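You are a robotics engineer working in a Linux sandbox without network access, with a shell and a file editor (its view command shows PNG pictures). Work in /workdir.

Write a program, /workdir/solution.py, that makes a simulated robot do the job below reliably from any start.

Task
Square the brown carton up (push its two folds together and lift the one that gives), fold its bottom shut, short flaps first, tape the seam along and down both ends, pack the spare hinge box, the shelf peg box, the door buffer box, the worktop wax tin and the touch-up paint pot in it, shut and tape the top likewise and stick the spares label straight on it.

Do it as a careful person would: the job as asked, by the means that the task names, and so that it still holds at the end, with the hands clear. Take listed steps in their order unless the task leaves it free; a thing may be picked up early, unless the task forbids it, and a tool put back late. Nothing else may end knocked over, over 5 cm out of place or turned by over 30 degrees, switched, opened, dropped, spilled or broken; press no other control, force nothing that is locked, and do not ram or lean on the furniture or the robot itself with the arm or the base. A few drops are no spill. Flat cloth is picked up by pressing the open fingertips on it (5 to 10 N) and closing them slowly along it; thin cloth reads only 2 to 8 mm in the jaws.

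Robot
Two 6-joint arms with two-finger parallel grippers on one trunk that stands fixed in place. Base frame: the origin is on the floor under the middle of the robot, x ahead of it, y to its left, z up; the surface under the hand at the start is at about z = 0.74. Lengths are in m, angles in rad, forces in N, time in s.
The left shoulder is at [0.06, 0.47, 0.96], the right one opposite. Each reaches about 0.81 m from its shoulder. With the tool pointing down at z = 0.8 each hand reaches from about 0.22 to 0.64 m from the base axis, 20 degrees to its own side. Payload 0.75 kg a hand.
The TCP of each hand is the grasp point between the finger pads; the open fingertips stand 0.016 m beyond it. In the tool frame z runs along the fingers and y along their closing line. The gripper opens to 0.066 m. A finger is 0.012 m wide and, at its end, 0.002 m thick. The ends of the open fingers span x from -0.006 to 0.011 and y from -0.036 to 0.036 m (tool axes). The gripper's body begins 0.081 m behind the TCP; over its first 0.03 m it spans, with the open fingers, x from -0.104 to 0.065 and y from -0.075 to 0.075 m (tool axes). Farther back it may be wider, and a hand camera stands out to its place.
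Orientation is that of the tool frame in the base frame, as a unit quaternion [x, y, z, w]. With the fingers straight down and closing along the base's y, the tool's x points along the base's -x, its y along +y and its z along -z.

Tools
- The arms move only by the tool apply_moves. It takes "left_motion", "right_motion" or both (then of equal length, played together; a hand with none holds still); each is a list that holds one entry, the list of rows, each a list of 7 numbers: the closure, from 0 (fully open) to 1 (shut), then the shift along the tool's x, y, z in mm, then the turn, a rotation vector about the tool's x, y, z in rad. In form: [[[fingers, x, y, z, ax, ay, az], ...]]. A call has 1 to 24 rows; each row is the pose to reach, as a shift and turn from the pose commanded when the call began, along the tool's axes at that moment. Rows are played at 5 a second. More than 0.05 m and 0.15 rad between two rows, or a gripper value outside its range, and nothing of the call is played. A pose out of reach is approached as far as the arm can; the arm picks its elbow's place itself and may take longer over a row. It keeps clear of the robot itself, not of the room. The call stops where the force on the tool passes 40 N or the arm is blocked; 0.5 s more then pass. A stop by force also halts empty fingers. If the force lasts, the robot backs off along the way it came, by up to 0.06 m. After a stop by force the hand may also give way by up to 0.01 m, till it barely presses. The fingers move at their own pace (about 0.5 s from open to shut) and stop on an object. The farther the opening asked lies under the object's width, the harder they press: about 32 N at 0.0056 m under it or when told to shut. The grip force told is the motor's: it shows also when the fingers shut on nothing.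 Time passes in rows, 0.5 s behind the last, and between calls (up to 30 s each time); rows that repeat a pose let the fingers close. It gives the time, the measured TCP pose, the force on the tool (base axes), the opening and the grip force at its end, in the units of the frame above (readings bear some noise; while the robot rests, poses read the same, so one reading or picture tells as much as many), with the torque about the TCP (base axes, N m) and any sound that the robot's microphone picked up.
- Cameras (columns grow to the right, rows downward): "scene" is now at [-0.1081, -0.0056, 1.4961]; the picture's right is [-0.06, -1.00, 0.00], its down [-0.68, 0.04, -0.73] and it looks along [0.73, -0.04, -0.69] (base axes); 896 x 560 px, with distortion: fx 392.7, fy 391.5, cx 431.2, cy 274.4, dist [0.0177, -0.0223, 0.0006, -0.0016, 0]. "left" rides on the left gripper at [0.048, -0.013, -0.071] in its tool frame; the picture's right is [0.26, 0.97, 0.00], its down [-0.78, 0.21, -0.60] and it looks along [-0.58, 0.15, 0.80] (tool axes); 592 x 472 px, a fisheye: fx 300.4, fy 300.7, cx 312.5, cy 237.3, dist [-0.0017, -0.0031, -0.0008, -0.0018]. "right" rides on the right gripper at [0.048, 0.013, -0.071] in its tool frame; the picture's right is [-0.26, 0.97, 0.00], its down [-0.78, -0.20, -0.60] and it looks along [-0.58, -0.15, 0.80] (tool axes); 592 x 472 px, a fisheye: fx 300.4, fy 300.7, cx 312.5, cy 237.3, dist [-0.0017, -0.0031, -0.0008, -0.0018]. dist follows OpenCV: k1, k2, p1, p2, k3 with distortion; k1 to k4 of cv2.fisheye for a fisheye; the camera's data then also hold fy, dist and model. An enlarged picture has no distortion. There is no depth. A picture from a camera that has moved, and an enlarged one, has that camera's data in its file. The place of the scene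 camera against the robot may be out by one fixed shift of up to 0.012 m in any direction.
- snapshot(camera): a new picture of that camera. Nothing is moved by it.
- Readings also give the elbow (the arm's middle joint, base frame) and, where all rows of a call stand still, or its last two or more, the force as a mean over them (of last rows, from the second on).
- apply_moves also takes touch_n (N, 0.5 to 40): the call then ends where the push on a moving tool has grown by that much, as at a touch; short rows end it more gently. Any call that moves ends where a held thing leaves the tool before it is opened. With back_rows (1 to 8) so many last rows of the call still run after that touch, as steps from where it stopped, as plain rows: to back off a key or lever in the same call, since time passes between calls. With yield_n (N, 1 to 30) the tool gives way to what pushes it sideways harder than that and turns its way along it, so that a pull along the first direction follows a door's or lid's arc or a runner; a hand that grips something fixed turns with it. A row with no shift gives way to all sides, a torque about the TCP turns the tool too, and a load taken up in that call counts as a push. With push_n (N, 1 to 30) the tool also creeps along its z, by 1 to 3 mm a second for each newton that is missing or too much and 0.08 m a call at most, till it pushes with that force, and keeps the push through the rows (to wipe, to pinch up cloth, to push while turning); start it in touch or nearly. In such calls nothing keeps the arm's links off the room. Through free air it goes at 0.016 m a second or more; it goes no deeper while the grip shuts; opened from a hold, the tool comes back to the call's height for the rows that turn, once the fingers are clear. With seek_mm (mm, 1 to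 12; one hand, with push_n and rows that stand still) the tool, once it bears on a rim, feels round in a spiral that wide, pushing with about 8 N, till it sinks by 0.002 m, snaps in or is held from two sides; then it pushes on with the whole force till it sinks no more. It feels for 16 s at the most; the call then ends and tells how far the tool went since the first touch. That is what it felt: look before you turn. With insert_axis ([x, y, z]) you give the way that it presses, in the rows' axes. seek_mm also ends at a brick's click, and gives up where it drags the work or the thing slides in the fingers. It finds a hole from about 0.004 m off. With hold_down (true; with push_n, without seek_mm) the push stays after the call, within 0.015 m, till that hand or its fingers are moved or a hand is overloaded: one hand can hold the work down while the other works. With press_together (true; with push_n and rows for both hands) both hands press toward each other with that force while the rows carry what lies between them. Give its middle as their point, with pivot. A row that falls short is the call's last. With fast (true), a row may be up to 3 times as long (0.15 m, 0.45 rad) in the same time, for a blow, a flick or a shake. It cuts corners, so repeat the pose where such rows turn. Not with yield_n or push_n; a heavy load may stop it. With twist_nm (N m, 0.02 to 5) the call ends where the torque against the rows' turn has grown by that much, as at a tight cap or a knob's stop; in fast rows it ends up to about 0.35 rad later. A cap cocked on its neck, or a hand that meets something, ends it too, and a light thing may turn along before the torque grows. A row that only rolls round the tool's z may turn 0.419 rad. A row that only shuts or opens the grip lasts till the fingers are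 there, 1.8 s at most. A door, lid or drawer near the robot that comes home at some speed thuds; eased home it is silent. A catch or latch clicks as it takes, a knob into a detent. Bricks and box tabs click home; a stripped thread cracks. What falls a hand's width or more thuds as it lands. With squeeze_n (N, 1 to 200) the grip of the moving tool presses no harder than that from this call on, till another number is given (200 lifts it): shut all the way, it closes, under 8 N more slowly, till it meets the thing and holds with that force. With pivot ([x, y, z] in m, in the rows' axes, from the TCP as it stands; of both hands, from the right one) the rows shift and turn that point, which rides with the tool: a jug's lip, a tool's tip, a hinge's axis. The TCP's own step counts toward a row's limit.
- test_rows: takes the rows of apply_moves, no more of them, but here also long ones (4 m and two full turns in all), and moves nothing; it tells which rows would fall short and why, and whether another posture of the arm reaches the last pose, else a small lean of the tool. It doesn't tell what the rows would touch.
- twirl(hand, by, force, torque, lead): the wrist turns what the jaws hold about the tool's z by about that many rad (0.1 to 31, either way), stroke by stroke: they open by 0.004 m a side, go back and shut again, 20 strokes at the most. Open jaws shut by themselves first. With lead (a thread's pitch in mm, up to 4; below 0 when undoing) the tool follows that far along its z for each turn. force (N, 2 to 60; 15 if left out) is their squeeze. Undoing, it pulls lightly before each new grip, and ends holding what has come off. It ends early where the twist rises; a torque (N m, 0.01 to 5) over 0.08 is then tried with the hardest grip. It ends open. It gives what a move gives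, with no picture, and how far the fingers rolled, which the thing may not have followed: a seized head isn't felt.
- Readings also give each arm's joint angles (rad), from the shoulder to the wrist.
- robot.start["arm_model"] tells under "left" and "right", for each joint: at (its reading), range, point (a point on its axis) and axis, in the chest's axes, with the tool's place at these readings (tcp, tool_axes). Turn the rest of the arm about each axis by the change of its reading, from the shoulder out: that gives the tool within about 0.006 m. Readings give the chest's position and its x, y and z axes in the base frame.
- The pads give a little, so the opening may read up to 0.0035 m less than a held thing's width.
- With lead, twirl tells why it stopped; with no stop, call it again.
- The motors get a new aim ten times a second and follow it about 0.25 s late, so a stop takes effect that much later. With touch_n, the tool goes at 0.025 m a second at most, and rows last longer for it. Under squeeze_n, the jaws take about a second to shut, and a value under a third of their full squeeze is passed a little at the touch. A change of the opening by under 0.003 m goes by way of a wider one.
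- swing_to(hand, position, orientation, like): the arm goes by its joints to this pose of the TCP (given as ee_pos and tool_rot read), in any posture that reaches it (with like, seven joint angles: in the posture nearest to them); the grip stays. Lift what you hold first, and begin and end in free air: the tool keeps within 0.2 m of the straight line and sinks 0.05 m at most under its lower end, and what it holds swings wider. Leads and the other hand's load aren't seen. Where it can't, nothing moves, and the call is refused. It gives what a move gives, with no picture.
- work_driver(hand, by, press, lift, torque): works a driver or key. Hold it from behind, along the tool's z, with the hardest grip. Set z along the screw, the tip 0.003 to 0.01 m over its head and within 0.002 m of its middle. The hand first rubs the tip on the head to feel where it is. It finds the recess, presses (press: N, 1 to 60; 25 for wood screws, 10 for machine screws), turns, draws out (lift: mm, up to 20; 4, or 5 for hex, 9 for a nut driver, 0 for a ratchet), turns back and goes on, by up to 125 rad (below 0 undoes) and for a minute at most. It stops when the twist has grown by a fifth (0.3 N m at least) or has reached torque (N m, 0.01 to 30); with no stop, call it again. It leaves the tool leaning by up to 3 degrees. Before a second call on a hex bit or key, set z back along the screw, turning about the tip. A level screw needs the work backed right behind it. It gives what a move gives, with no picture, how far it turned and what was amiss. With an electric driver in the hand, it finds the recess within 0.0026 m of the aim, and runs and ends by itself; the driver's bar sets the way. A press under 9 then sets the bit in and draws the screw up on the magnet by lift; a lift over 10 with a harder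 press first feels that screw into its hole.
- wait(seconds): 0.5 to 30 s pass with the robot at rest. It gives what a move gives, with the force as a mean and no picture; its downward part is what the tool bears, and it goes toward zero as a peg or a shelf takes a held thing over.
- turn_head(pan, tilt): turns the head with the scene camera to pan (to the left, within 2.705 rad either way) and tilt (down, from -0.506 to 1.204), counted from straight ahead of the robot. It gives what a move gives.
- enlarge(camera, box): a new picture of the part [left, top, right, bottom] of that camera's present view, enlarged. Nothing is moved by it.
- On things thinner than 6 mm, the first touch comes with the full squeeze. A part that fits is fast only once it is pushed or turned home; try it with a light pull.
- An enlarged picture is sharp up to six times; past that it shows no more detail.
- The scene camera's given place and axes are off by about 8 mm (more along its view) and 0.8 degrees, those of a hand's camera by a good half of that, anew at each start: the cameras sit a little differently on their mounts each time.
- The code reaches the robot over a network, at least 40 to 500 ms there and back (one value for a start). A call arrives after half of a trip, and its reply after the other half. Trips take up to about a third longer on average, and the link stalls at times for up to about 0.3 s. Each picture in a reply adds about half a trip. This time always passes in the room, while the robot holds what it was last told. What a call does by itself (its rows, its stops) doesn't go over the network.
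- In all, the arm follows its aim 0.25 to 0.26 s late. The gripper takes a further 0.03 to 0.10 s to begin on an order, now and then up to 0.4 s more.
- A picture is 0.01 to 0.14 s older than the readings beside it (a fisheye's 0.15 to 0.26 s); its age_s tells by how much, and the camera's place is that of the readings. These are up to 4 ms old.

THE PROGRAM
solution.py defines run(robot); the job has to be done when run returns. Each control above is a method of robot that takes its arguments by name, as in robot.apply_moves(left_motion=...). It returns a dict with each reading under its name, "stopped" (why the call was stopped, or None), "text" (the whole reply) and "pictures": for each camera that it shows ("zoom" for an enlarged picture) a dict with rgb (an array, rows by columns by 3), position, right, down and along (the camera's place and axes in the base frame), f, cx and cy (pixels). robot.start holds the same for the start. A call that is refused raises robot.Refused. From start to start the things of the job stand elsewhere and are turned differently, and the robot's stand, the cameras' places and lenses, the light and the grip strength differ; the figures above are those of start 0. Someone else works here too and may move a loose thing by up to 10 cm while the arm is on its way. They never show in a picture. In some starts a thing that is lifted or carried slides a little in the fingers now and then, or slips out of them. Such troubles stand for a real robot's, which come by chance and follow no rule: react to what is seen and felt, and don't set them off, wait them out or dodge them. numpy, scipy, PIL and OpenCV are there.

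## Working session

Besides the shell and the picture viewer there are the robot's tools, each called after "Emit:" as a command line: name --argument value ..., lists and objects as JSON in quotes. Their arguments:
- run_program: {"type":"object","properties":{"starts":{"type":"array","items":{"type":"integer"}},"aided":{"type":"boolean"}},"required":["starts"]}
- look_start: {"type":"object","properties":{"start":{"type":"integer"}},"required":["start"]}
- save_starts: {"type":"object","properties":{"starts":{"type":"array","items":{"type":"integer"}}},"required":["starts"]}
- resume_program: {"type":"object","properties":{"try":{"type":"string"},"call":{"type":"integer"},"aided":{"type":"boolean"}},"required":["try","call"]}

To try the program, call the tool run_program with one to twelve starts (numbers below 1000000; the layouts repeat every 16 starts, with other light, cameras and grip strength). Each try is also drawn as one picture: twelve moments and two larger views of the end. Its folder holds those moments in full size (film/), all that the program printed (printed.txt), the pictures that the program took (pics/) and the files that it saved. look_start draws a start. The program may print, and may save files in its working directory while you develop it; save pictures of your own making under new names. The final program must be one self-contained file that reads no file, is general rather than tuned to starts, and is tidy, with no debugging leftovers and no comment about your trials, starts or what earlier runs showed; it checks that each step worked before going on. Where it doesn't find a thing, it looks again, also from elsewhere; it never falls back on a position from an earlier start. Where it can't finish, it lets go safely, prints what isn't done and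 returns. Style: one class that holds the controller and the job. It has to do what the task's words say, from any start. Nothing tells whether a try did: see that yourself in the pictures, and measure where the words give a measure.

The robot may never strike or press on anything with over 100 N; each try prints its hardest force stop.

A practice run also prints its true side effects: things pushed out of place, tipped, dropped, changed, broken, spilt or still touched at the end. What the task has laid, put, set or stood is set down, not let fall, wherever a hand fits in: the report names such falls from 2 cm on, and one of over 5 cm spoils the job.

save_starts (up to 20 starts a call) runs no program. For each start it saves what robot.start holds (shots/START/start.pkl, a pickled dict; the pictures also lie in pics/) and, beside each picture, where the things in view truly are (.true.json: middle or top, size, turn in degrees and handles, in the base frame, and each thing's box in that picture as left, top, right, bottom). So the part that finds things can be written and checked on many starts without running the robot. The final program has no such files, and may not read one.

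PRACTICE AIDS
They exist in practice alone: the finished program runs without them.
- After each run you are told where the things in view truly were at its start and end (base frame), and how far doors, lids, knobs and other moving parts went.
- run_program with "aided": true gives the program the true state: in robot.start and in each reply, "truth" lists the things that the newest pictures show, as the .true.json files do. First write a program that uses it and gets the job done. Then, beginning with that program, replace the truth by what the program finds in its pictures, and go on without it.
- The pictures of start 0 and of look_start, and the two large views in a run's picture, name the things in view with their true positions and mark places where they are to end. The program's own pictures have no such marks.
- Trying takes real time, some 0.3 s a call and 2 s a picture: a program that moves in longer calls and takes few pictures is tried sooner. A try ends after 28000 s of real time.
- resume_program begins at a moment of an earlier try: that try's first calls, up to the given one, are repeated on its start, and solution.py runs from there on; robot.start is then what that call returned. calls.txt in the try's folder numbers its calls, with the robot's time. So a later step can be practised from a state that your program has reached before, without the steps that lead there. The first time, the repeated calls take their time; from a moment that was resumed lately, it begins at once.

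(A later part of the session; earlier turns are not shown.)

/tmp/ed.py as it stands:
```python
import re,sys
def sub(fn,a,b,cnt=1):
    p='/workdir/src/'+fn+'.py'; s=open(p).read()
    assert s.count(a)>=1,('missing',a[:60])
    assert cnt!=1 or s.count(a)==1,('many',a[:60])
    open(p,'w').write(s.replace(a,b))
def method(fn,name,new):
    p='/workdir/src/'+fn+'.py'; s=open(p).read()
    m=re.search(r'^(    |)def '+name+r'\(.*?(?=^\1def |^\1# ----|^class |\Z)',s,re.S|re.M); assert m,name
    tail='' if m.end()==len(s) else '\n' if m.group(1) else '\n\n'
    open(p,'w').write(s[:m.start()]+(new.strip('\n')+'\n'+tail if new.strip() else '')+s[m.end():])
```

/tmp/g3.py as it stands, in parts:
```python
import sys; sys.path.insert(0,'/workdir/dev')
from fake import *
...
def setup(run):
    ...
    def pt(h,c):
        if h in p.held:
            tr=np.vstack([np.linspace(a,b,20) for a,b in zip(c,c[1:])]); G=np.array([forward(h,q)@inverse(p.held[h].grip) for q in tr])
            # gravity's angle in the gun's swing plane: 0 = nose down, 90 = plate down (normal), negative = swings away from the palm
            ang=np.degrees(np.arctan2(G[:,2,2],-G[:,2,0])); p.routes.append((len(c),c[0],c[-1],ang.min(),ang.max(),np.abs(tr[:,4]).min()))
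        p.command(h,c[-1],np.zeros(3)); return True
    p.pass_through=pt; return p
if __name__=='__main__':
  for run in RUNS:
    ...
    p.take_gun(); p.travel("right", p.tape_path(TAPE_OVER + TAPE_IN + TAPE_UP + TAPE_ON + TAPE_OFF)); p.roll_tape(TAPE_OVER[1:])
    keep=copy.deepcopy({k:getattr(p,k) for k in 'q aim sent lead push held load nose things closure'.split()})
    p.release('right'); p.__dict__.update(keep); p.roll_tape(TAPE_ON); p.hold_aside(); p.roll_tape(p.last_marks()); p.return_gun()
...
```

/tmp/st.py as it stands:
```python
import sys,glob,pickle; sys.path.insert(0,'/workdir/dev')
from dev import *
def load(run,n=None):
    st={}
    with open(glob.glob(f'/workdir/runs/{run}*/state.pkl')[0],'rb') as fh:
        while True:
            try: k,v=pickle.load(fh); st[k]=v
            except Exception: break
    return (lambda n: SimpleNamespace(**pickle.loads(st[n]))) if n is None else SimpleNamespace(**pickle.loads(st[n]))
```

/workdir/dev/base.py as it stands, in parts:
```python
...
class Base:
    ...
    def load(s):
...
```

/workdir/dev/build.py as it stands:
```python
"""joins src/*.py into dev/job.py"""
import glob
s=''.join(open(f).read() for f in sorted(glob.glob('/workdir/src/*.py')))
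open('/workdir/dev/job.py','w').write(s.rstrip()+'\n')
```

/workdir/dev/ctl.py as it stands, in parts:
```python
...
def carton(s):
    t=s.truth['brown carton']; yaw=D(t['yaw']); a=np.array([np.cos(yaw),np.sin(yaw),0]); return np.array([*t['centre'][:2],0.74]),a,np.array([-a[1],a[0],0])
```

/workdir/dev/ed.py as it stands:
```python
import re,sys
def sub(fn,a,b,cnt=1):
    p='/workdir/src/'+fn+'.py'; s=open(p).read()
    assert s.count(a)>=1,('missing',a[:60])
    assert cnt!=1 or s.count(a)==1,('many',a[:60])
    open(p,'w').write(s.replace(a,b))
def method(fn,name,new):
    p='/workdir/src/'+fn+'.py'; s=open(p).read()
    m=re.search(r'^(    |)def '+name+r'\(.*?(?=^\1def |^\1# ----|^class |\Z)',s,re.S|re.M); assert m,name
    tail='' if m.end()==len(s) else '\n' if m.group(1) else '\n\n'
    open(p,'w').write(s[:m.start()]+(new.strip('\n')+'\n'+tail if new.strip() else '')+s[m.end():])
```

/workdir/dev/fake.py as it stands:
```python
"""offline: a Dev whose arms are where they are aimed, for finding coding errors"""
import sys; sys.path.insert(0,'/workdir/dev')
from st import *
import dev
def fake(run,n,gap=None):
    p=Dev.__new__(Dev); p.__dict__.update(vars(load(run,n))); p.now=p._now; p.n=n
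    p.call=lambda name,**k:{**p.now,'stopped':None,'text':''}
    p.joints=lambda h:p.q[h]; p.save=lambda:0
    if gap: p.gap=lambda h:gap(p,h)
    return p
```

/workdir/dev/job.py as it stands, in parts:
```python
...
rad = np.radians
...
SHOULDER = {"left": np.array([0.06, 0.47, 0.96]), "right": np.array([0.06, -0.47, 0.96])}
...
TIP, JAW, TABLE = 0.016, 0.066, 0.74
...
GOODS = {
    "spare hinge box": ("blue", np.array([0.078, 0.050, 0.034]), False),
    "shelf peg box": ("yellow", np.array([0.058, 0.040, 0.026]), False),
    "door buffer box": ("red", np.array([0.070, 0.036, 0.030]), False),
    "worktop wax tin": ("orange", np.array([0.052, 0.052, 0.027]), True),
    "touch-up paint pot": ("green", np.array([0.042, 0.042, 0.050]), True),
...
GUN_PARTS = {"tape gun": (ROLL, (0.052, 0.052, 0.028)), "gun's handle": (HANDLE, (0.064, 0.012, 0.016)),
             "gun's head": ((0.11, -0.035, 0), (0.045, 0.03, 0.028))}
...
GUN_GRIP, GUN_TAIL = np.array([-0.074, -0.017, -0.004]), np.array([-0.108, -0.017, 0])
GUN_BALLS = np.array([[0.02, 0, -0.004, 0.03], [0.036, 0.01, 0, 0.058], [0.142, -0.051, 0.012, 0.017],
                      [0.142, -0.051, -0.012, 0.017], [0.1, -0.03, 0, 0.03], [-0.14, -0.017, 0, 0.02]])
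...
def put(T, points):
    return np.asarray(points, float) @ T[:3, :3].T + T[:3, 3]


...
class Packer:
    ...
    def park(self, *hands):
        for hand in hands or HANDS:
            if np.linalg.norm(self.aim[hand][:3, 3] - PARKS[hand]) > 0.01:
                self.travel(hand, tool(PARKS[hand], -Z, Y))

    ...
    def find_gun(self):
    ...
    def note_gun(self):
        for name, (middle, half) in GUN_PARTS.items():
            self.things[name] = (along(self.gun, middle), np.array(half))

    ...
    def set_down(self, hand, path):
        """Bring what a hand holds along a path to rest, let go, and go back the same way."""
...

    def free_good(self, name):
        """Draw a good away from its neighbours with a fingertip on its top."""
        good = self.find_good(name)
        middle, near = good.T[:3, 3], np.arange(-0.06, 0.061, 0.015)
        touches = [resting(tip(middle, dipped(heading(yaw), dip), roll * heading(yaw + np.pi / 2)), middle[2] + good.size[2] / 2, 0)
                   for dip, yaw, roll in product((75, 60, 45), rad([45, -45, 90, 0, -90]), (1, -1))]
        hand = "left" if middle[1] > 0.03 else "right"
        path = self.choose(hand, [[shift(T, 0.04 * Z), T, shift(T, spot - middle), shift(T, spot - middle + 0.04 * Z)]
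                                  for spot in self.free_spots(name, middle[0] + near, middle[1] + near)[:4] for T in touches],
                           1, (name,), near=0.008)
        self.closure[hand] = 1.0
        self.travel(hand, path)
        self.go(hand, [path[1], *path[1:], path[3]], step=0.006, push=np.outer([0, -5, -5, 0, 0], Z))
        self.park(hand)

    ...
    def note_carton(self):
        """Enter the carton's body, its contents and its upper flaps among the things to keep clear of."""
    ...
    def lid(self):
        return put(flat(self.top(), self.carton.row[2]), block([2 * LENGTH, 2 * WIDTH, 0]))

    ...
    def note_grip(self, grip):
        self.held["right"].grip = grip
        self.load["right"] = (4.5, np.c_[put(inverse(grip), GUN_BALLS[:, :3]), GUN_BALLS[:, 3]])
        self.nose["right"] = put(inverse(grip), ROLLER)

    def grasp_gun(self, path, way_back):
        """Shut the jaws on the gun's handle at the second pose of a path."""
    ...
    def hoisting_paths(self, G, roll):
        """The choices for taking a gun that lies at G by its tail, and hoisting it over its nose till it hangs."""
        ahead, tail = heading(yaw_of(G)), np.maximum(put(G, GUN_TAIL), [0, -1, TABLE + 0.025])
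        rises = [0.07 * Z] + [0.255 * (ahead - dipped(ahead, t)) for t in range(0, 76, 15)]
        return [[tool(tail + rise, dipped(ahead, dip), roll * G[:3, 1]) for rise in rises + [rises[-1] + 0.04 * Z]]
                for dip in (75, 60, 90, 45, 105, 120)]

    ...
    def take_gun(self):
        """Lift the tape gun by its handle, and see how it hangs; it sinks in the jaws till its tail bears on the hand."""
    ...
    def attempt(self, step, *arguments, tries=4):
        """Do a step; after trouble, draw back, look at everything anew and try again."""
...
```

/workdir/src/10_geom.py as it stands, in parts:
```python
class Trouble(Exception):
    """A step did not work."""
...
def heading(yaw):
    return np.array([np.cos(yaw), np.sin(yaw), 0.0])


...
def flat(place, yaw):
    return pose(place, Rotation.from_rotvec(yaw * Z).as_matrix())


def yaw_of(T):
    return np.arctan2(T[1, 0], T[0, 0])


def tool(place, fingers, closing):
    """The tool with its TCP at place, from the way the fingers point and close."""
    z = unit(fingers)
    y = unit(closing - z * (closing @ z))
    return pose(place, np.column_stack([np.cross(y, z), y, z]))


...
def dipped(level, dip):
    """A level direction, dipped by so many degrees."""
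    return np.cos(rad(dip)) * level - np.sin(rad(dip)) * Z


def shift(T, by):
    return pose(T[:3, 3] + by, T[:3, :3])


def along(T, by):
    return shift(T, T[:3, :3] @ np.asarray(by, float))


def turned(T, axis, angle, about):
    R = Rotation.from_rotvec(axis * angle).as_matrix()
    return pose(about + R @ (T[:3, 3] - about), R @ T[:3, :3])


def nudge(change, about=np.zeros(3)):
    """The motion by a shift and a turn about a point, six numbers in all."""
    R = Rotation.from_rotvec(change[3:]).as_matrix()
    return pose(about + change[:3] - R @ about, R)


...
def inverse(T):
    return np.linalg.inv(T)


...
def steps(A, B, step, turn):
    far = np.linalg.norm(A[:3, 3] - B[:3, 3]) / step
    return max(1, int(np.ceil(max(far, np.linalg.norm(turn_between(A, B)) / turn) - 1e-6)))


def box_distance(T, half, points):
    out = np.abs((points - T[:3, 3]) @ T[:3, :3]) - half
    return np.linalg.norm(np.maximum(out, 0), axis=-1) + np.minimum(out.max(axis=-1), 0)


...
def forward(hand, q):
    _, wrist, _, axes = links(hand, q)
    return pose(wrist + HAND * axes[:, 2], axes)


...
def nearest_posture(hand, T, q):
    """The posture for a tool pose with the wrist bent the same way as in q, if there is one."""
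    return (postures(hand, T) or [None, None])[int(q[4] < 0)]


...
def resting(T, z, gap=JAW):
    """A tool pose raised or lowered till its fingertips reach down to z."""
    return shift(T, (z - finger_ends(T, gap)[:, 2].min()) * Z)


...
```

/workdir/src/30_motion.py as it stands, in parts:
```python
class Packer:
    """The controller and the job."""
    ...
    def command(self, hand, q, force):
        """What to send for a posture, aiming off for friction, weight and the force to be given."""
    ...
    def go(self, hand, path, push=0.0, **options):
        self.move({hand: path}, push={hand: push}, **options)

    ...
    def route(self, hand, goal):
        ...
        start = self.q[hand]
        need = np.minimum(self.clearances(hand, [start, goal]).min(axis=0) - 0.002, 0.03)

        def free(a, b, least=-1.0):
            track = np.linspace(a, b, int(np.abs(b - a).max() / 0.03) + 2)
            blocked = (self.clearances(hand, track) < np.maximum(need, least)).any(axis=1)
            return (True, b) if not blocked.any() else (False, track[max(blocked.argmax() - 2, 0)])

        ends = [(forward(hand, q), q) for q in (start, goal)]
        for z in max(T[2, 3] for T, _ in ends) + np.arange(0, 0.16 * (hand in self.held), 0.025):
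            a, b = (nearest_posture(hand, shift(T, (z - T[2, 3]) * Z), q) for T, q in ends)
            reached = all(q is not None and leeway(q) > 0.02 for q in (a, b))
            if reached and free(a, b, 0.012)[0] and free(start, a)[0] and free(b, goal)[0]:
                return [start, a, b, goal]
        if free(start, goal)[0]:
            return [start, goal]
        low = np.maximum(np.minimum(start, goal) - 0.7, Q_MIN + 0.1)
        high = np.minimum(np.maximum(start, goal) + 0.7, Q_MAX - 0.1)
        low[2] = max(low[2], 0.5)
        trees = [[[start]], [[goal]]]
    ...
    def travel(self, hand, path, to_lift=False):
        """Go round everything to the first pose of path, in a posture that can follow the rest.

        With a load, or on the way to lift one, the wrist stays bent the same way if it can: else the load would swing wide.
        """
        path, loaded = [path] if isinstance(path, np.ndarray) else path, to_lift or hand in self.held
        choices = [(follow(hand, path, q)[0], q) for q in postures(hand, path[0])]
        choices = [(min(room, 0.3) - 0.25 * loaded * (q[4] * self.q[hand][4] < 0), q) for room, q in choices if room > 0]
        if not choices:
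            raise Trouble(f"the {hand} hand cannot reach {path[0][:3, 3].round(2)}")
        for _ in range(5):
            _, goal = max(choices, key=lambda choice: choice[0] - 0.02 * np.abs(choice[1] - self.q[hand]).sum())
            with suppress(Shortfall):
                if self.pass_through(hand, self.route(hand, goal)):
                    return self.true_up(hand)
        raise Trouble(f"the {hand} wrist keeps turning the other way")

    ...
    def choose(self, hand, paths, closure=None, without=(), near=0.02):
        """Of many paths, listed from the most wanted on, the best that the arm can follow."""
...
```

```bash
cd /workdir; cat > /tmp/e2.py <<'E'
import sys; sys.path.insert(0,'/workdir/dev')
from ed import *
sub('30_motion','''        With a load, or on the way to lift one, the wrist stays bent the same way if it can: else the load would swing wide.''',
'''        With a load, or on the way to lift one, the wrist stays bent as when parked if it can, lest the load swing wide.''')
sub('30_motion','''loaded * (q[4] * self.q[hand][4] < 0)''','''loaded * (q[4] < 0)''')
sub('30_motion','''            a, b = (nearest_posture(hand, shift(T, (z - T[2, 3]) * Z), q) for T, q in ends)
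''','''            a, b = (nearest_posture(hand, shift(T, (z - T[2, 3]) * Z), np.maximum(start, goal)) for T in ends)
''')
sub('30_motion','''        ends = [(forward(hand, q), q) for q in (start, goal)]
        for z in max(T[2, 3] for T, _ in ends)''','''        ends = [forward(hand, q) for q in (start, goal)]
        for z in max(T[2, 3] for T in ends)''')
E
python3 /tmp/e2.py && python3 dev/build.py && sed -i 's/p.routes.append((len(c),c\[0\],c\[-1\]/p.routes.append((np.array(c)[1:-1,3:].ravel(),c[0],c[-1]/' /tmp/g3.py && OMP_NUM_THREADS=1 python3 /tmp/g3.py | grep -A3 -E " (6|7|8|10|11|13|14) \[ 0"
```

```text
142_start54 6 [ 0.53 -0.61] -7.0
   take [ 0.44  0.81 -0.55  0.76  1.54  0.98] [-1.15 -0.35  0.89] [0.76 1.54 0.98] 0 89 0.02
   abort [ 0.56  1.47  1.48  0.43  0.84 -0.53] [0.56 1.47 1.48] [-0.63 -0.55  0.32] 0 85 0.04
   back [ 0.85  1.9   0.75  0.42  0.85 -0.53] [0.85 1.9  0.75] [-0.63 -0.55  0.32] 0 85 0.03
144_start71 7 [ 0.38 -0.64] -4.0
   take [ 0.53  1.4  -0.9   0.76  1.54  0.98] [ 0.92  0.68 -1.6 ] [0.76 1.54 0.98] 0 74 0.68
   abort [0.97 0.6  0.31] [0.58 1.5  1.44] [ 1.02  0.63 -1.72] 0 118 0.6
   back [ 0.85  1.96  0.66  0.53  1.43 -0.88] [0.85 1.96 0.66] [ 1.02  0.63 -1.72] 0 76 0.63
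144_start72 8 [ 0.5  -0.56] 6.0
   take [ 0.67  0.98 -0.87  0.76  1.54  0.98] [-1.46 -0.54  0.99] [0.76 1.54 0.98] 0 92 0.02
   abort [ 0.58  1.51  1.45  0.66  1.   -0.84] [0.58 1.51 1.45] [-0.99 -0.66  0.43] 0 85 0.04
   back [ 0.85  1.95  0.66  0.65  1.01 -0.83] [0.85 1.95 0.66] [-0.99 -0.66  0.43] 0 85 0.04
--
142_start58 10 [ 0.46 -0.53] 20.0
   take [ 0.84  1.23 -1.16  0.76  1.54  0.98] [-1.72 -0.79  0.98] [0.76 1.54 0.98] 0 93 0.05
   abort [ 0.56  1.48  1.48  0.83  1.25 -1.13] [0.56 1.48 1.48] [-1.38 -0.8   0.5 ] 0 85 0.04
   back [ 0.85  1.9   0.74  0.83  1.26 -1.12] [0.85 1.9  0.74] [-1.38 -0.8   0.5 ] 0 85 0.04
144_start75 11 [ 0.55 -0.54] 0.0
   take [ 0.4   0.8  -0.5   0.76  1.54  0.98] [-1.09 -0.32  0.85] [0.76 1.54 0.98] 0 89 0.03
   abort [ 0.57  1.49  1.47  0.39  0.83 -0.48] [0.57 1.49 1.47] [-0.57 -0.54  0.29] 0 85 0.03
   back [ 0.85  1.91  0.72  0.38  0.84 -0.48] [0.85 1.91 0.72] [-0.57 -0.54  0.29] 0 85 0.03
--
142_start61 13 [ 0.55 -0.6 ] -8.0
   take [ 0.33  0.77 -0.41  0.76  1.54  0.98] [-0.99 -0.28  0.8 ] [0.76 1.54 0.98] 0 88 0.0
   abort [ 0.57  1.49  1.46  0.32  0.8  -0.4 ] [0.57 1.49 1.46] [-0.49 -0.51  0.26] 0 85 0.03
   back [ 0.85  1.94  0.7   0.32  0.81 -0.39] [0.85 1.94 0.7 ] [-0.49 -0.51  0.26] 0 85 0.02
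144_start78 14 [ 0.55 -0.53] -14.0
   take [-0.23  0.75  0.28  0.76  1.54  0.98] [ 0.71 -0.24 -0.58] [0.76 1.54 0.98] 0 87 0.02
   abort [ 0.57  1.49  1.47 -0.22  0.78  0.27] [0.57 1.49 1.47] [ 0.31 -0.53 -0.16] 0 85 0.02
   back [ 0.85  1.92  0.71 -0.22  0.79  0.27] [0.85 1.92 0.71] [ 0.31 -0.53 -0.16] 0 85 0.03
```

```bash
cd /workdir; grep -h -i "refus" runs/14[0-4]*/log.txt | cut -c1-260 | sort | uniq -c | sort -rn | head; grep -c swing_to runs/144*/calls.txt; cat dev/dev.py | head -120
```

```text
runs/144_start65/calls.txt:33
runs/144_start67/calls.txt:38
runs/144_start68/calls.txt:35
runs/144_start69/calls.txt:36
runs/144_start71/calls.txt:38
runs/144_start72/calls.txt:42
runs/144_start75/calls.txt:32
runs/144_start76/calls.txt:30
runs/144_start78/calls.txt:38
runs/144_start79/calls.txt:24
"""development wrapper round job.Packer: state per call, truth, debug pictures"""
import sys,os,glob,pickle,json,time; sys.path.insert(0,'/workdir/dev')
import build
from job import *
import job
np.set_printoptions(precision=4,suppress=True,linewidth=170)
from base import project as proj0
D=np.radians
class Dev(Packer):
    verbose=False
    SKIP=('robot','now','n','_v')
    def __init__(s,robot,resume=None):
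        s.n=0; s.truth={}; s.st={}
        Packer.__init__(s,robot); s.settruth(robot.start)
        if resume and robot.start['clock']>0:
            s.n=resume[1]; st={}
            with open(glob.glob(f'/workdir/runs/{resume[0]}*/state.pkl')[0],'rb') as fh:
                while True:
                    try: k,v=pickle.load(fh); st[k]=v
                    except Exception: break
            for k in sorted(st):
                if k<s.n:
                    with open('state.pkl','ab') as g: pickle.dump((k,st[k]),g)
            s.__dict__.update(pickle.loads(st[s.n]))
    def settruth(s,r):
        if isinstance(r.get('truth'),list):
            s.truth={t['name']:t for t in r['truth']}; s.st.setdefault('seen',{}).update(s.truth)
    def save(s):
        with open('state.pkl','ab') as f: pickle.dump((s.n,pickle.dumps({'_now':{k:v for k,v in s.now.items() if k not in('pictures','truth')},**{k:v for k,v in s.__dict__.items() if k not in s.SKIP and k!='_now'}})),f)
    def call(s,name,**kw):
        s.n+=1
        try: r=Packer.call(s,name,**kw)
        except NoRoom: s.n-=1; raise
        if name in('snapshot','enlarge'): s.settruth(r)
        s.save()
        if s.__class__.watch and name in('apply_moves','wait') and 'travel' not in [f.function for f in __import__('inspect').stack(0)]:
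            now=s.now; s.view(s.__class__.watch[0],s.__class__.watch[1],True); s.now=now; fr=[sys._getframe(k) for k in range(1,8) if len(__import__('inspect').stack(0))>k]
            fr=next((f for f in fr if f.f_code.co_name not in('play','move','go','by','grip','call','wrapped')),fr[-1]); s.brief(f'{fr.f_code.co_name[:6]}:{fr.f_lineno}')
        return r
    watch=None; split=False
    def gun_truth(s):
        t=s.truth.get('blue tape gun'); G0=s.at('right')@inverse(s.held['right'].grip)
        if not t or 'handles' not in t: return None
        c=np.array(t['centre']); h=np.array(t['handles'][0])
        def res(x):
            R=Rotation.from_rotvec(x).as_matrix()@G0[:3,:3]
            return np.r_[(R@[-0.0943,-0.0168,-0.004]-(h-c))/0.0005,wrap(np.arctan2(R[1,0],R[0,0])-D(t['yaw']))/0.008*np.hypot(R[0,0],R[1,0]),(np.arccos(np.clip(R[2,2],-1,1))-D(t['tilt']))/0.008]
        return pose(c,Rotation.from_rotvec(least_squares(res,np.zeros(3)).x).as_matrix()@G0[:3,:3])
    def rollers(s):
        _,f,n=s.frame(); A=np.array([f,n,Z]); o=''; O=s.top(); t=s.truth.get('brown carton')
        for tag,G in (('est',s.at('right')@inverse(s.held['right'].grip)),('true',s.gun_truth())):
            if G is None: continue
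            if tag=='true' and t:
                f=min((k*heading(D(t['yaw'])) for k in (1,-1)),key=lambda v:-v@f); n=np.cross(Z,f); A=np.array([f,n,Z]); c=np.array(t['centre'])
                O=min((c+k*(WIDTH+BOARD/2)*n for k in (1,-1)),key=lambda v:np.linalg.norm(v-O)); O[2]=s.top()[2]
            o+=f"{tag}{(A@(put(G,ROLLER)-O)*1000).round().astype(int).tolist()}p{np.degrees(np.arctan2(-G[2,0],G[:3,0]@f)):.0f}w{np.degrees(G[:3,2]@f):.0f},{np.degrees(G[2,2]):.0f} ".replace(', ',',')
        return o+f"g{s.gap('right')*1000:.1f}"
    def move(s,paths,push=None,**kw):
        if not s.split or any(isinstance(p,np.ndarray) for p in paths.values()): return Packer.move(s,paths,push=push,**kw)
        n=min(len(p) for p in paths.values()); F={h:np.broadcast_to((push or {}).get(h,0.0),(len(p),3)) for h,p in paths.items()}
        for k in range(0,n,s.split): Packer.move(s,{h:p[k:min(k+s.split,n)] for h,p in paths.items()},push={h:F[h][k:min(k+s.split,n)] for h in paths},**kw)
    def peek(s,P,way,hands=HANDS):
        """hand camera picture of a point from the side that way points to"""
        for h in hands:
            cam=np.array([0.048,-0.013 if h=='left' else 0.013,-0.071]); out=[]
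            for d,az,el,dip,tw,roll in product((0.2,0.26),(0,30,-30,50,-50),(35,50),(80,60,40),(0,50,-50,100,-100),(1,-1)):
                w=heading(np.arctan2(way[1],way[0])+rad(az)); eye=P+d*dipped(w,-el); g=heading(np.arctan2(-w[1],-w[0])+rad(tw))
                T=along(tool(eye,dipped(g,dip),roll*np.cross(Z,g)),-cam)
                if (T[:3,:3]@[-0.58,0,0.8])@unit(P-eye)>0.85: out.append([T])
            try: T=s.choose(h,out,0,near=0.03)
            except NoRoom: continue
            s.closure[h]=0.0; w=Dev.watch; Dev.watch=None; s.travel(h,T); pic=s.call('snapshot',camera=h)['pictures'][h]; d=P-pic['position']
            v=np.array([d@pic['right'],d@pic['down'],d@pic['along']]); r=np.hypot(*v[:2]); uv=v[:2]/r*np.arctan2(r,v[2])*pic['f']+[pic['cx'],pic['cy']]
            s.call('enlarge',camera=h,box=[int(x) for x in (max(uv[0]-130,0),max(uv[1]-100,0),min(uv[0]+130,592),min(uv[1]+100,472))]); s.park(h); Dev.watch=w; return
        print('no peek')
    def ends(s):
        _,f,n=s.frame()
        for k in (1,-1): s.peek(s.top()+k*0.124*f-0.03*Z,k*f,HANDS[::k])
    def brief(s,tag):
        T=s.truth; c=T.get('brown carton'); inv=s.carton.height!=UPRIGHT; names=('left','front','right','back') if inv else ('right','front','left','back')
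        fl=' '.join('-' if v is None else f'{v:.0f}' for v in [T.get(f'brown carton {n} {"bottom" if inv else "top"} flap',{}).get('now') for n in names])
        h=' '.join(f"{h[0]}{(s.lag(h)*1000).round().astype(int).tolist()}F{np.round(s.now[h+'_ft_force']).astype(int).tolist()}".replace(' ','') for h in HANDS if np.linalg.norm(s.aim[h][:3,3]-PARKS[h])>0.02)
        g=T.get('blue tape gun')
        if g and getattr(s.held.get('right'),'name','')=='tape gun' and 'grip' in vars(s.held['right']):
            h=h[h.index('r['):]+' '+s.rollers()
        print(f"{s.n} {tag} {s.carterr()} [{fl}] {h}",*re.findall(r"heard:.*",s.now['text']))
    def look(s,middle,half):
        v=Packer.look(s,middle,half)
        with open('views.pkl','ab') as f: pickle.dump(SimpleNamespace(eye=v.eye,f=v.f,centre=v.centre,size=v.size,table=s.table_tones,n=s.n,truth=s.truth,q={h:s.joints(h) for h in HANDS},gap={h:s.gap(h) for h in HANDS},middle=middle,half=half),f)
        s._v=v; return v
    def do(s,f,*a):
        try: f(*a); s.mark(f.__name__)
        except Trouble as e:
            import traceback; print('TROUBLE',f.__name__,e,[(t.name,t.lineno) for t in traceback.extract_tb(e.__traceback__)][1:4]); s.show(); s.look(WORK+0.1*Z,0.3); raise SystemExit
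    def mark(s,tag): s.save(); print(f'== {tag} [{s.n}]')
    def show(s,tag='',hands=HANDS):
        o=f'[{s.n}] {tag}'
        for h in ([hands] if isinstance(hands,str) else hands):
            o+=f' | {h[0]} {s.at(h)[:3,3].round(3)} e{(s.lag(h)*1000).round(1)} {np.degrees(np.linalg.norm(turn_between(s.at(h),s.aim[h]))):.1f}d F{np.round(s.now[h+"_ft_force"])} g{s.gap(h)*1000:.1f}'
        for l in s.now['text'].split('\n'):
            if not l.startswith(('clock','left_','right_','chest','head pan','left joints','right joints','stops so')) and 'f, cx and cy' not in l: o+=' // '+l
        print(o)
    def view(s,P,half=0.3,quiet=False):
        pic=s.st.get('scenepic')
        if pic is None: pic=s.st['scenepic']={k:v for k,v in s.call('snapshot',camera='scene')['pictures']['scene'].items() if k!='rgb'}
        uv=proj0(pic,P)[0]; w=half*pic['f']/np.linalg.norm(np.array(P)-pic['position']); h=w*0.75
        z=s.call('enlarge',camera='scene',box=[int(v) for v in (max(uv[0]-w,0),max(uv[1]-h,0),min(uv[0]+w,896),min(uv[1]+h,560))])
        if not quiet: s.tsum()
        return z['pictures']['zoom']
    def tsum(s):
        T=s.truth; g=lambda n:T.get("brown carton "+n,{}).get("now"); c=T.get("brown carton")
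        f=lambda e:" ".join(k[0].upper()+str(g(k+" "+e+" flap")) for k in ("left","right","front","back") if g(k+" "+e+" flap") is not None)
        print(f"   T[{s.n}] wall",s.wall(),"| bot",f("bottom"),"| top",f("top"),"|","" if not c else (c["centre"],c["yaw"],c["tilt"]))
    def wall(s):
        g=lambda n:s.truth.get("brown carton "+n,{}).get("now")
        return g("left wall") or g("right wall") or (g("back wall") and round(180-g("back wall"),1))
    def true_things(s):
        for n,t in s.st['seen'].items():
            if 'size' in t and 'centre' in t and not n.startswith('brown') and n!='spares label':
                s.things[n]=(flat(t['centre'],D(t['yaw'])),np.array(t['size'])/2)
```

```bash
cd /workdir; sed -n '120,200p' dev/dev.py; cat > /tmp/g4.py <<'E'
exec(open('/tmp/g3.py').read().split("if __name__")[0])
import time
rng=np.random.default_rng(int(sys.argv[1])); p=setup(sys.argv[2]); home=p.gun_home; ok=0; N=int(sys.argv[3]); t0=time.time()
keep=copy.deepcopy({k:getattr(p,k) for k in 'q aim sent lead push held load nose things closure'.split()})
for i in range(N):
    while True:
        G=flat([rng.uniform(0.33,0.72),rng.uniform(-0.82,-0.38),TABLE+0.029],rad(rng.normal(20,55)))
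        if rng.random()<0.5: G=G@nudge(np.r_[-0.002 * Z, np.pi * dipped(X, -2)])
        if i==0: G=np.load('/tmp/Gf.npy')
        P=put(G,GUN_BALLS[:,:3])
        if min((box_distance(*b,P)-GUN_BALLS[:,3]).min() for n,b in p.things.items() if n not in GUN_PARTS)>0: break
    p.__dict__.update(copy.deepcopy(keep)); p.gun=G; p.note_gun(); W=[G]
    def fg(): p.gun=W[0]; p.note_gun()
    def gg(path,wb): Packer.grasp_gun(p,path,wb); W[1:]=[p.aim['right']]
    def grip(c,*h):
        if c<0.5 and len(W)>1:
            moved=p.aim['right']@inverse(W[1])@W[0]; W[:]=[home if np.linalg.norm(p.aim['right'][:2,3]-put(home,GUN_TAIL)[:2])<0.003 else shift(W[0],(p.aim['right']-W[1])[:3,3]*[1,1,0])]
        Packer.grip(p,c,*h)
    p.find_gun=fg; p.grasp_gun=gg; p.grip=grip
    try: p.take_gun(); ok+=1
    except Trouble as e:
        t=put(W[0],GUN_TAIL); print(G[:2,3],round(np.degrees(yaw_of(G))),round(G[2,2]),'tail',t[:2],round(np.linalg.norm((t-SHOULDER['right'])[:2]),2),str(e)[:30],flush=True)
print(ok,'of',N,time.time()-t0)
E
export OMP_NUM_THREADS=1; python3 /tmp/g4.py 0 142_start57 50 > /tmp/o1 & python3 /tmp/g4.py 1 144_start72 50; wait; cat /tmp/o1
```

```text
                s.things[n]=(flat(t['centre'],D(t['yaw'])),np.array(t['size'])/2)
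    def lying(s):
        t=s.truth['brown carton']; a=heading(D(t['yaw'])); return np.array([*t['centre'][:2],0.74]),a,np.cross(Z,a)
    def choose(s,hand,paths,closure=None,without=(),**kw):
        try: return Packer.choose(s,hand,paths,closure,without,**kw)
        except Trouble:
            names=['table']+[n for n in s.things if n not in without]+['other']
            for p in paths[:4*s.verbose]:
                room,tr=best_track(hand,p)
                c=None if tr is None else s.clearances(hand,tr,closure,('table',*without)).min(axis=0)
                print('# room',round(room,2),None if tr is None else (len(tr),{n:round(float(v),3) for n,v in zip(names,c) if v<0.01}))
            raise
    def see_carton(s,*a,**k):
        k0=k.get('least',0.2); t0=time.time()
        try: v=Packer.see_carton(s,*a,**k)
        finally:
            v=s.__dict__.pop('_v'); 
            lines=carton_points(carton_lines(v,s.faces(),s.carton.row,s.carton.height),[s.carton.row],s.carton.height)[0]
            s.overlay(v,lines); r=s.carton.row
            print(f'[{s.n}] C {r[0]:.3f} {r[1]:.3f} {np.degrees(r[2]):.0f} {np.degrees(r[3]):.0f} f{edge_fit(v,lines):.2f} {s.carterr()}{s.flaperr()}')
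        return v
    def overlay(s,v,lines):
        im=v.rgb.copy()
        for l in project(v,lines): cv2.line(im,tuple((l[0]*16).astype(int)),tuple(((l[0]+0.4*(l[1]-l[0]))*16).astype(int)),(0,255,255),1,cv2.LINE_AA,4)
        cv2.imwrite(f'o{s.n:04d}.jpg',im[...,::-1])
    def flaperr(s):
        if s.carton.height is None: return ''
        inv=s.carton.height==INVERTED; names=('left','front','right','back') if inv else ('right','front','left','back')
        t=[s.truth.get(f'brown carton {n} {"bottom" if inv else "top"} flap',{}).get('now') for n in names]
        return ' |'+' '.join(f'{np.degrees(b):.0f}/'+('-' if v is None else f'{v:.0f}') for b,v in zip(s.carton.upper,t))
    def carterr(s):
        t=s.truth.get('brown carton')
        if t is None: return '?'
        x,y,yaw,ph=s.carton.row; w=s.wall()
        if s.carton.height is None: return f"e{(x-t['centre'][0])*1000:.0f},{(y-t['centre'][1])*1000:.0f},{np.degrees(yaw)-t['yaw']:.0f} w{w} t{t['tilt']}"
        d=min((np.array([x,y])+k*(WIDTH*heading(yaw+ph)+BOARD/2*heading(yaw+np.pi/2))[:2]-t['centre'][:2] for k in (1,-1)),key=np.linalg.norm)
        return f"e{d[0]*1000:.0f},{d[1]*1000:.0f},{np.degrees(wrap(yaw-D(t['yaw']),np.pi)):.0f} w{w} t{t['tilt']}"
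    def report(s):
        for n,(T,h) in s.things.items():
            t=s.st.get('seen',{}).get({'tape gun':'blue tape gun'}.get(n,n))
            if n=='tape gun': T=s.gun
            if n=='label feeder': t=s.st.get('seen',{}).get('spares label'); T=s.label@flat([0,0,0],-np.pi/2)
            if t and 'centre' in t: print(n[:12],((T[:3,3]-t['centre'])*1000).round(1)[:2],round(float(np.degrees(wrap(yaw_of(T)-D(t['yaw']),np.pi))),1),end='; ')
        print('edge',round(s.edge,3),round(s.left_edge,3),'leaflet',s.things['leaflet'][0][:2,3].round(2),round(np.degrees(yaw_of(s.things['leaflet'][0]))),s.things['leaflet'][1].round(2))
    def true_up(s,h):
        e=s.lag(h); n=s.n; Packer.true_up(s,h)
        if s.n>n: print(f'[{n}] trim {h[0]}',(e*1000).round(),s.n-n,(s.lag(h)*1000).round(),s.q[h][4].round(2))
    def touch_table(s,h,T):
        try: return Packer.touch_table(s,h,T)
        finally: print(f'[{s.n}] touch {h} {T[:2,3].round(2)} z {(finger_ends(s.at(h),s.gap(h))[:,2].min()-0.74)*1000:.1f} lag {s.lag(h)[2]*1000:.1f} F {np.round(s.now[h+"_ft_force"])}')

def full(robot,resume=None,fn=None):
    """whole job; details to log.txt, only troubles printed"""
    import builtins,traceback,dev
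    log=open('log.txt','w',buffering=1); s=Dev(robot,resume); t0=time.time(); real=builtins.print
    def quiet(*a,**k): real(*a,**k,file=log)
    def loud(*a,**k):
        e=sys.exc_info()[1]; where=[] if e is None else [f'{t.name}:{t.lineno}' for t in traceback.extract_tb(e.__traceback__) if t.name not in('insist','attempt','work','wrapped','call','play','check_move','move','go')][:5]
        for f in (log,sys.stdout): real(f'[{s.n}]',*[str(x).split(' Not done')[0][:130] for x in a],*where,file=f)
    dev.print=quiet; job.print=loud
    for name in 'survey clear_table clear_away lay_ready push_folds stand_up square slide shut_short_flaps shut_long_flaps take_gun fetch_gun see_gun tape_seam turn_over spread_long_flaps pack take_label lay_label label_carton'.split():
        def wrapped(self,*a,_f=getattr(Packer,name),_n=name):
            r=_f(self,*a); self.save(); quiet(f'== {_n} {a[0] if _n in("pack","clear_away") else ""} [{self.n}] {time.time()-t0:.0f}s')
            if _n=='survey': self.report()
            if _n=='tape_seam':
                real(f'[{self.n}] tape',self.heard.replace('heard:','|').replace('rip, ','r').replace('rip','r'))
                if Dev.peeks: self.ends(); self.save()
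            if _n=='pack' and a[0] in self.truth: quiet((inverse(self.berth(a[0]))@np.r_[self.truth[a[0]]['centre'],1]*1000).round()[:3],self.truth[a[0]].get('tilt'),round(self.drift,4))
            return r
        wrapped.__name__=name; setattr(Dev,name,wrapped)
    try: (fn or Packer.work)(s)
    except Exception: real(f'[{s.n}]',traceback.format_exc()[-700:])
    s.look(WORK+0.05*Z,0.3); real(f'{time.time()-t0:.0f}s real')
Dev.peeks=True
def tape_log(s,tag):
    _,f,n=s.frame(); Packer.look(s,s.top()+0.05*Z,0.25); t=s.truth.get('brown carton'); F=np.array(s.now['right_ft_force']); d='?'
    if t:
        c=np.array(t['centre']); s.st.setdefault('c0',c); d=f"{(c-s.st['c0'])@f*1000:.0f}"
    print(f"  T{s.n} {tag} {s.rollers()} F{F@f:.0f},{F[2]:.0f} d{d} L{s.lag('left')@f*1000:.0f},{s.now['left_ft_force'][2]:.0f}",s.now['text'].count('short by')*'!',s.heard.replace('heard:','').replace('rip','r').replace(', ','').replace(' ',''))
def roll_logged(s,marks,effort=1.0):
    if marks==TAPE_OVER[1:]: s.st.pop('c0',None)
[ 0.67 -0.77] 42 -1 tail [ 0.58 -0.82] 0.63 the right hand has no room for
[ 0.62 -0.7 ] 91 1 tail [ 0.64 -0.8 ] 0.67 the right hand has no room for
[ 0.68 -0.63] 61 -1 tail [ 0.61 -0.72] 0.61 the right hand has no room for
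[ 0.65 -0.79] 57 -1 tail [ 0.58 -0.87] 0.66 the right hand has no room for
[ 0.65 -0.67] 41 -1 tail [ 0.55 -0.73] 0.56 the right hand has no room for
[ 0.72 -0.71] 14 -1 tail [ 0.61 -0.72] 0.6 the right hand has no room for
[ 0.71 -0.69] -45 -1 tail [ 0.64 -0.61] 0.6 the right hand has no room for
[ 0.72 -0.7 ] 68 1 tail [ 0.7  -0.81] 0.72 the right hand has no room for
[ 0.64 -0.55] 121 1 tail [ 0.71 -0.64] 0.67 the right hand has no room for
[ 0.56 -0.69] -17 -1 tail [ 0.47 -0.65] 0.44 the right hand has no room for
40 of 50 4.808607578277588
[ 0.67 -0.77] 42 -1 tail [ 0.58 -0.82] 0.63 the right hand has no room for
[ 0.65 -0.42] 92 1 tail [ 0.67 -0.53] 0.61 the right hand has no room for
[ 0.66 -0.81] -49 -1 tail [ 0.61 -0.71] 0.6 the right hand has no room for
[ 0.67 -0.58] 43 -1 tail [ 0.58 -0.64] 0.54 the right hand has no room for
[ 0.67 -0.79] -51 -1 tail [ 0.62 -0.7 ] 0.6 the right hand has no room for
[ 0.7  -0.62] 23 -1 tail [ 0.59 -0.64] 0.56 the right hand has no room for
[ 0.68 -0.46] -54 -1 tail [ 0.63 -0.36] 0.58 the right hand has no room for
[ 0.66 -0.79] 66 -1 tail [ 0.6  -0.88] 0.68 the right hand has no room for
[ 0.65 -0.64] -85 -1 tail [ 0.66 -0.53] 0.6 the right hand has no room for
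[ 0.72 -0.68] 79 1 tail [ 0.71 -0.79] 0.73 the right hand has no room for
[ 0.62 -0.44] -86 -1 tail [ 0.63 -0.33] 0.59 the right hand has no room for
[ 0.68 -0.57] -6 -1 tail [ 0.58 -0.54] 0.53 the right hand has no room for
38 of 50 4.073782682418823
```

```bash
cd /workdir; cat > /tmp/e3.py <<'E'
import sys; sys.path.insert(0,'/workdir/dev')
from ed import *
method('75_tape','fetch_gun','''    def hoist_gun(self):
        """Carry the gun home by its tail; it swings in the jaws, and so can be laid on its plate whichever side it lay on."""
        for roll in (1, -1):
            with suppress(NoRoom if roll == 1 else ()):
                up, down = (self.choose("right", self.hoisting_paths(G, roll), 0, (*GUN_PARTS, "left"), near=0.008)
                            for G in (self.gun, self.gun_home))
                break
        self.grasp_gun(up, down[:0:-1])
        self.note_grip(tool(GUN_TAIL, X, roll * Y))
        self.go("right", up[2:], step=0.015)
        self.set_down("right", down[:0:-1])

    def drag_gun(self):
        """Drag the gun by its tail to where the hand has room to hoist it."""
        ahead, tail = heading(yaw_of(self.gun)), put(self.gun, GUN_TAIL)
        way = (GUN_HANDY - self.gun[:3, 3]) * [1, 1, 0]
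        holds = [resting(turned(tool(tail, dipped(ahead, dip), roll * self.gun[:3, 1]), ahead, rad(lean), tail), TABLE + 0.006)
                 for lean, dip, roll in product((0, 15, -15, 30, -30), (75, 60, 45, 90, 105, 120), (1, -1))]
        path = self.choose("right", [[shift(T, by) for by in (0.06 * Z, 0 * Z, way + 0.004 * Z, way + 0.06 * Z)] for T in holds],
                           0, (*GUN_PARTS, "left"), near=0.008)
        self.closure["right"] = 0.0
        self.travel("right", path)
        for T, closure in zip(path[1:], (1, 0, 0)):
            self.go("right", T, step=0.01)
            self.grip(closure, "right")
        self.gun = shift(self.gun, way)
        self.note_gun()

    def fetch_gun(self):
        """Bring a fallen gun home."""
        for _ in range(4):
            self.find_gun()
            if steps(self.gun, self.gun_home, 0.04, 0.35) == 1:
                return
            try:
                self.hoist_gun()
            except NoRoom:
                self.drag_gun()
            self.park("right")
        raise Trouble("the tape gun does not lie in its place")
''')
sub('00_head','''GUN_BALLS = ''','''GUN_HANDY = np.array([0.47, -0.6, TABLE])
GUN_BALLS = ''')
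E
python3 /tmp/e3.py && python3 dev/build.py; python3 - <<'E'
s=open('/tmp/g4.py').read()
s=s.replace("        Packer.grip(p,c,*h)","        if c>0.5: W[1:]=[p.aim['right']]\n        Packer.grip(p,c,*h)")
open('/tmp/g4.py','w').write(s)
E
export OMP_NUM_THREADS=1; python3 /tmp/g4.py 0 142_start57 100 > /tmp/o1 & python3 /tmp/g4.py 1 144_start72 100; wait; cat /tmp/o1; for r in 144_start67 144_start76 144_start78 144_start71; do python3 /tmp/g4.py 2 $r 40; done
```

```text
[ 0.72 -0.7 ] 68 1 tail [ 0.7  -0.81] 0.72 the right hand has no room for
[ 0.71 -0.75] 72 -1 tail [ 0.66 -0.84] 0.71 the right hand has no room for
98 of 100 13.07997727394104
[ 0.72 -0.68] 79 1 tail [ 0.71 -0.79] 0.73 the right hand has no room for
[ 0.69 -0.79] 117 -1 tail [ 0.72 -0.9 ] 0.78 the right hand has no room for
[ 0.55 -0.81] 40 1 tail [ 0.48 -0.9 ] 0.6 the right hand cannot reach [ 
[ 0.63 -0.77] 96 1 tail [ 0.66 -0.88] 0.72 the right hand has no room for
96 of 100 13.170236825942993
[ 0.71 -0.79] 155 1 tail [ 0.81 -0.82] 0.83 the right hand has no room for
39 of 40 5.328367471694946
[ 0.71 -0.79] 155 1 tail [ 0.81 -0.82] 0.83 the right hand has no room for
39 of 40 5.746364116668701
[ 0.71 -0.79] 155 1 tail [ 0.81 -0.82] 0.83 the right hand has no room for
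39 of 40 5.456118583679199
[ 0.71 -0.79] 155 1 tail [ 0.81 -0.82] 0.83 the right hand has no room for
39 of 40 5.837615251541138
```

```bash
cd /workdir; cat /tmp/b3.py; sed -n '/def slide/,/def [a-z_]*(self/p' src/60_carton.py | head -60; sed -n '/def pinch/,/def slide/p' src/60_carton.py
```

```text
import sys; sys.path.insert(0,'/workdir/dev')
from fake import *
import time,re,traceback
RUNS=['142_start48','144_start65','142_start50','144_start67','144_start68','144_start69','142_start54','144_start71','144_start72','142_start57','142_start58','144_start75','144_start76','142_start61','144_start78','144_start79']
k=int(sys.argv[1]); rng=np.random.default_rng(k)
for run in RUNS[k::2]:
    L=open(f'/workdir/runs/{run}/log.txt').read(); t=time.time()
    n=int(re.findall(r'== spread_long_flaps  \[(\d+)\]',L)[0])
    p=fake(run,n,lambda p,h:p.goods[cur].size[1]-0.0015); p.cramped=False; p.pass_through=lambda h,c:(p.command(h,c[-1],np.zeros(3)),True)[1]
    v=fill([v for v in views(run).values() if abs(v.half-0.7)<1e-6][-1]); p.look=lambda *a:v; old=p.things['leaflet']; a=[len(p.patches(c,z)) for c,z in (('tape',0.769),('white',0.815),('blue',0.757))]; p.find_furniture()
    print(run[-2:],((put(p.things['leaflet'][0],[-0.1,0,-0.15])-put(old[0],[-0.1,0,-0.13]))*1000).round(),p.things['leaflet'][0][:3,2].round(2),a,[len(p.patches(c,z)) for c,z in (('tape',0.769),('white',0.815),('blue',0.757))],end=' ')
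    p.carton.row[:3]=max(0.4,p.edge+0.11)+rng.uniform(-0.012,0.012),-0.195+rng.uniform(-0.015,0.005),rad(10+rng.uniform(-5,5)); p.note_carton()
    p.check_place=lambda *a:0; p.find_good=lambda name:p.goods[name]; p.see_carton=lambda *a,**k:0; seen=[]
    def ip(name): p.park(); seen.append(name); return seen.count(name)>1
    p.is_packed=ip
    try:
        for cur in GOODS: p.pack(cur)
    except Trouble as e: print(cur,e,[f'{t.name}' for t in traceback.extract_tb(e.__traceback__)][1:6],end='')
    print(round(time.time()-t))
    def slide(self, place, yaw, within=0.012):
        """Slide the standing carton to a place; once a hand has lacked room, even from close by."""
        for slack in (0.004 if self.cramped else within, within, within, within):
            z = max(self.carton.height - 0.025, UPRIGHT + 0.005)
            here, goal = flat([*self.carton.row[:2], z], self.carton.row[2]), flat([*place[:2], z], yaw)
            if steps(here, goal, slack, 6 * slack) == 1:
                return
            self.pinch([between(here, goal, t) for t in np.linspace(0, 1, 5)], np.zeros(5), (0, 25, 35, 45), (25, 35, 45), 5)
            self.carton.row[:3] = *place[:2], yaw
            self.find_carton()
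        raise Trouble("the carton does not follow the hands")

    def turn_over(self):
    def pinch(self, frames, spins, turns, dips, force):
        """Press the long walls between the hands, and take the point between them through frames, spinning it.

        Open jaws that face their wall keep it from turning; a hand that has to come at a slant presses with shut ones.
        """
        paths, push, moving = {}, {}, ("carton", *FLAPS, *HANDS, *self.packed)
        for hand, side in zip(HANDS, (1, -1)):
            choices, wall = [], side * (WIDTH + BOARD) * Y
            for turn, clear, dip, roll in product(turns, (side * 0.03, side * 0.018), dips, (1, -1)):
                way = heading(side * rad(turn - 90))
                T = tip(wall, way, roll * np.cross(Z, way))
                path = [F @ turned(turned(T, np.cross(Z, way), rad(dip) * np.cos(spin) ** 3, wall), Y, spin, wall)
                        for F, spin in zip(frames, spins)]
                choices.append([shift(path[0], clear * frames[0][:3, 1])] + path + [shift(path[-1], clear * frames[-1][:3, 1])])
            try:
                paths[hand], self.closure[hand] = self.choose(hand, choices[:4 * len(dips)], 0, moving, near=0.012), 0.0
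            except NoRoom:
                if len(turns) == 1:
                    raise
                paths[hand], self.closure[hand] = self.choose(hand, choices, 1, moving, near=0.012), 1.0
            push[hand] = [-side * force * F[:3, 1] for F in frames]
        self.together(paths, push)

    def slide(self, place, yaw, within=0.012):
```

```bash
cd /workdir; cat > /tmp/b5.py <<'E'
import sys; sys.path.insert(0,'/workdir/dev')
from fake import *
import time,re,traceback,copy
np.set_printoptions(precision=2,suppress=True,linewidth=200)
rng=np.random.default_rng(int(sys.argv[1])); run=sys.argv[2]; N=int(sys.argv[3]); mode=sys.argv[4]; t=time.time(); ok=first=0
n=int(re.findall(r'== spread_long_flaps  \[(\d+)\]',open(f'/workdir/runs/{run}/log.txt').read())[0])
p=fake(run,n,lambda p,h:p.goods[cur].size[1]-0.0015); p.pass_through=lambda h,c:(p.command(h,c[-1],np.zeros(3)),True)[1]
T,h=p.things['leaflet']; p.things['leaflet']=(along(along(T,[-0.1,0,-0.13])@nudge(np.r_[0,0,0,rad(20)*Y]),[0.1,0,0.15]),np.array([0.1,h[1],0.16]))
p.carton.row[:3]=max(0.4,p.edge+0.11),-0.195,rad(9); p.note_carton()
p.check_place=lambda *a:0; p.find_good=lambda name:p.goods[name]; p.see_carton=lambda *a,**k:0; p.find_carton=lambda *a:(p.note_carton(),p.park()); p.survey=p.park
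go=p.go
def go2(hand,path,**k):
    go(hand,path,**k)
    if sys._getframe(1).f_code.co_name=='free_good': g=p.goods[cur]; g.T=shift(g.T,(path[2]-path[1])[:3,3]); p.things[cur]=(g.T,g.size/2)
p.go=go2; job.print=lambda *a:log.append(a)
keep=copy.deepcopy({k:getattr(p,k) for k in 'q aim sent lead push held load nose things closure goods carton'.split()})
for i in range(N):
    p.__dict__.update(copy.deepcopy(keep)); k=rng.integers(5); cur=list(GOODS)[k]; log=[]
    if i==0: k,cur=1,'shelf peg box'
    for nm in list(GOODS)[:k]: del p.things[nm]
    g=p.goods[cur]
    while True:
        if mode=='g':
            T=flat([rng.uniform(p.edge+0.02,0.56),rng.uniform(-0.12,0.12) if rng.random()<0.75 else rng.uniform(-0.45,0.3),TABLE+g.size[2]/2],rng.uniform(0,7))
            if i==0: T=flat([0.382,-0.011,TABLE+g.size[2]/2],0)
            if min(box_distance(*b,put(T,g.corners)).min() for n,b in p.things.items() if n!=cur)>0.002: g.T=T; p.things[cur]=(T,g.size/2); break
        else:
            T=g.T; d=heading(rng.uniform(0,7))*rng.uniform(0.04,0.1); p.carton.row[:3]=keep['carton'].row[:3]+[*d[:2],rad(rng.normal(0,10))]; p.note_carton()
            if p.carton.row[0]>p.edge+0.08 and min(box_distance(*p.things['carton'],b[0][:3,3]) for n,b in p.things.items() if n in GOODS)>0.04 and box_distance(*p.things['leaflet'],p.lid()-0.09*Z).min()>0: break
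    c0=p.carton.row[:3].copy()
    try: p.attempt(p.put_in,cur); ok+=1; first+=not log
    except Trouble as e: print(cur[:9],T[:2,3],round(np.degrees(yaw_of(T))),'->',p.goods[cur].T[:2,3],c0,str(e)[:24],[f'{t.name}' for t in traceback.extract_tb(e.__traceback__)][3:7],flush=True)
print(first,ok,'of',N,round(time.time()-t))
E
export OMP_NUM_THREADS=1; python3 /tmp/b5.py 0 144_start72 30 c > /tmp/o1 & python3 /tmp/b5.py 1 144_start72 40 g; wait; cat /tmp/o1
```

```text
door buff [0.54 0.01] -176 -> [0.54 0.01] [ 0.42 -0.2   0.16] the left hand has no roo ['hand_over', 'shift_good', 'pick', 'way_to']
shelf peg [0.55 0.14] -55 -> [0.55 0.14] [ 0.42 -0.2   0.16] the left hand has no roo ['hand_over', 'shift_good', 'pick', 'way_to']
spare hin [0.55 0.12] -56 -> [0.55 0.12] [ 0.42 -0.2   0.16] the left hand has no roo ['hand_over', 'shift_good', 'pick', 'way_to']
door buff [ 0.5  -0.07] 3 -> [ 0.5  -0.07] [ 0.42 -0.2   0.16] the left hand has no roo ['hand_over', 'shift_good', 'pick', 'way_to']
door buff [ 0.34 -0.07] -145 -> [ 0.34 -0.07] [ 0.42 -0.2   0.16] the left hand has no roo ['hand_over', 'shift_good', 'pick', 'way_to']
35 35 of 40 11Traceback (most recent call last):
  File "/workdir/dev/job.py", line 2038, in put_in
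    self.way_to("right", name, grips)
    ~~~~~~~~~~~^^^^^^^^^^^^^^^^^^^^^^
  File "/workdir/dev/job.py", line 1176, in way_to
    return self.choose(hand, paths, opening, (name, *HANDS), near=0.012), opening
           ~~~~~~~~~~~^^^^^^^^^^^^^^^^^^^^^^^^^^^^^^^^^^^^^^^^^^^^^^^^^^
  File "/workdir/dev/dev.py", line 124, in choose
    try: return Packer.choose(s,hand,paths,closure,without,**kw)
                ~~~~~~~~~~~~~^^^^^^^^^^^^^^^^^^^^^^^^^^^^^^^^^^^
  File "/workdir/dev/job.py", line 923, in choose
    raise NoRoom(f"the {hand} hand has no room for its work")
job.NoRoom: the right hand has no room for its work

During handling of the above exception, another exception occurred:

Traceback (most recent call last):
  File "/tmp/b5.py", line 31, in <module>
    try: p.attempt(p.put_in,cur); ok+=1; first+=not log
         ~~~~~~~~~^^^^^^^^^^^^^^
  File "/workdir/dev/job.py", line 2180, in attempt
    return step(*arguments)
  File "/workdir/dev/job.py", line 2040, in put_in
    self.hand_over(name, grips)
    ~~~~~~~~~~~~~~^^^^^^^^^^^^^
  File "/workdir/dev/job.py", line 2070, in hand_over
    self.shift_good("left", name, goals)
    ~~~~~~~~~~~~~~~^^^^^^^^^^^^^^^^^^^^^
  File "/workdir/dev/job.py", line 1223, in shift_good
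    grip = self.pick(hand, name, self.grips(good, depth))
  File "/workdir/dev/job.py", line 1194, in pick
    del self.things[name]
        ~~~~~~~~~~~^^^^^^
KeyError: 'shelf peg box'
```

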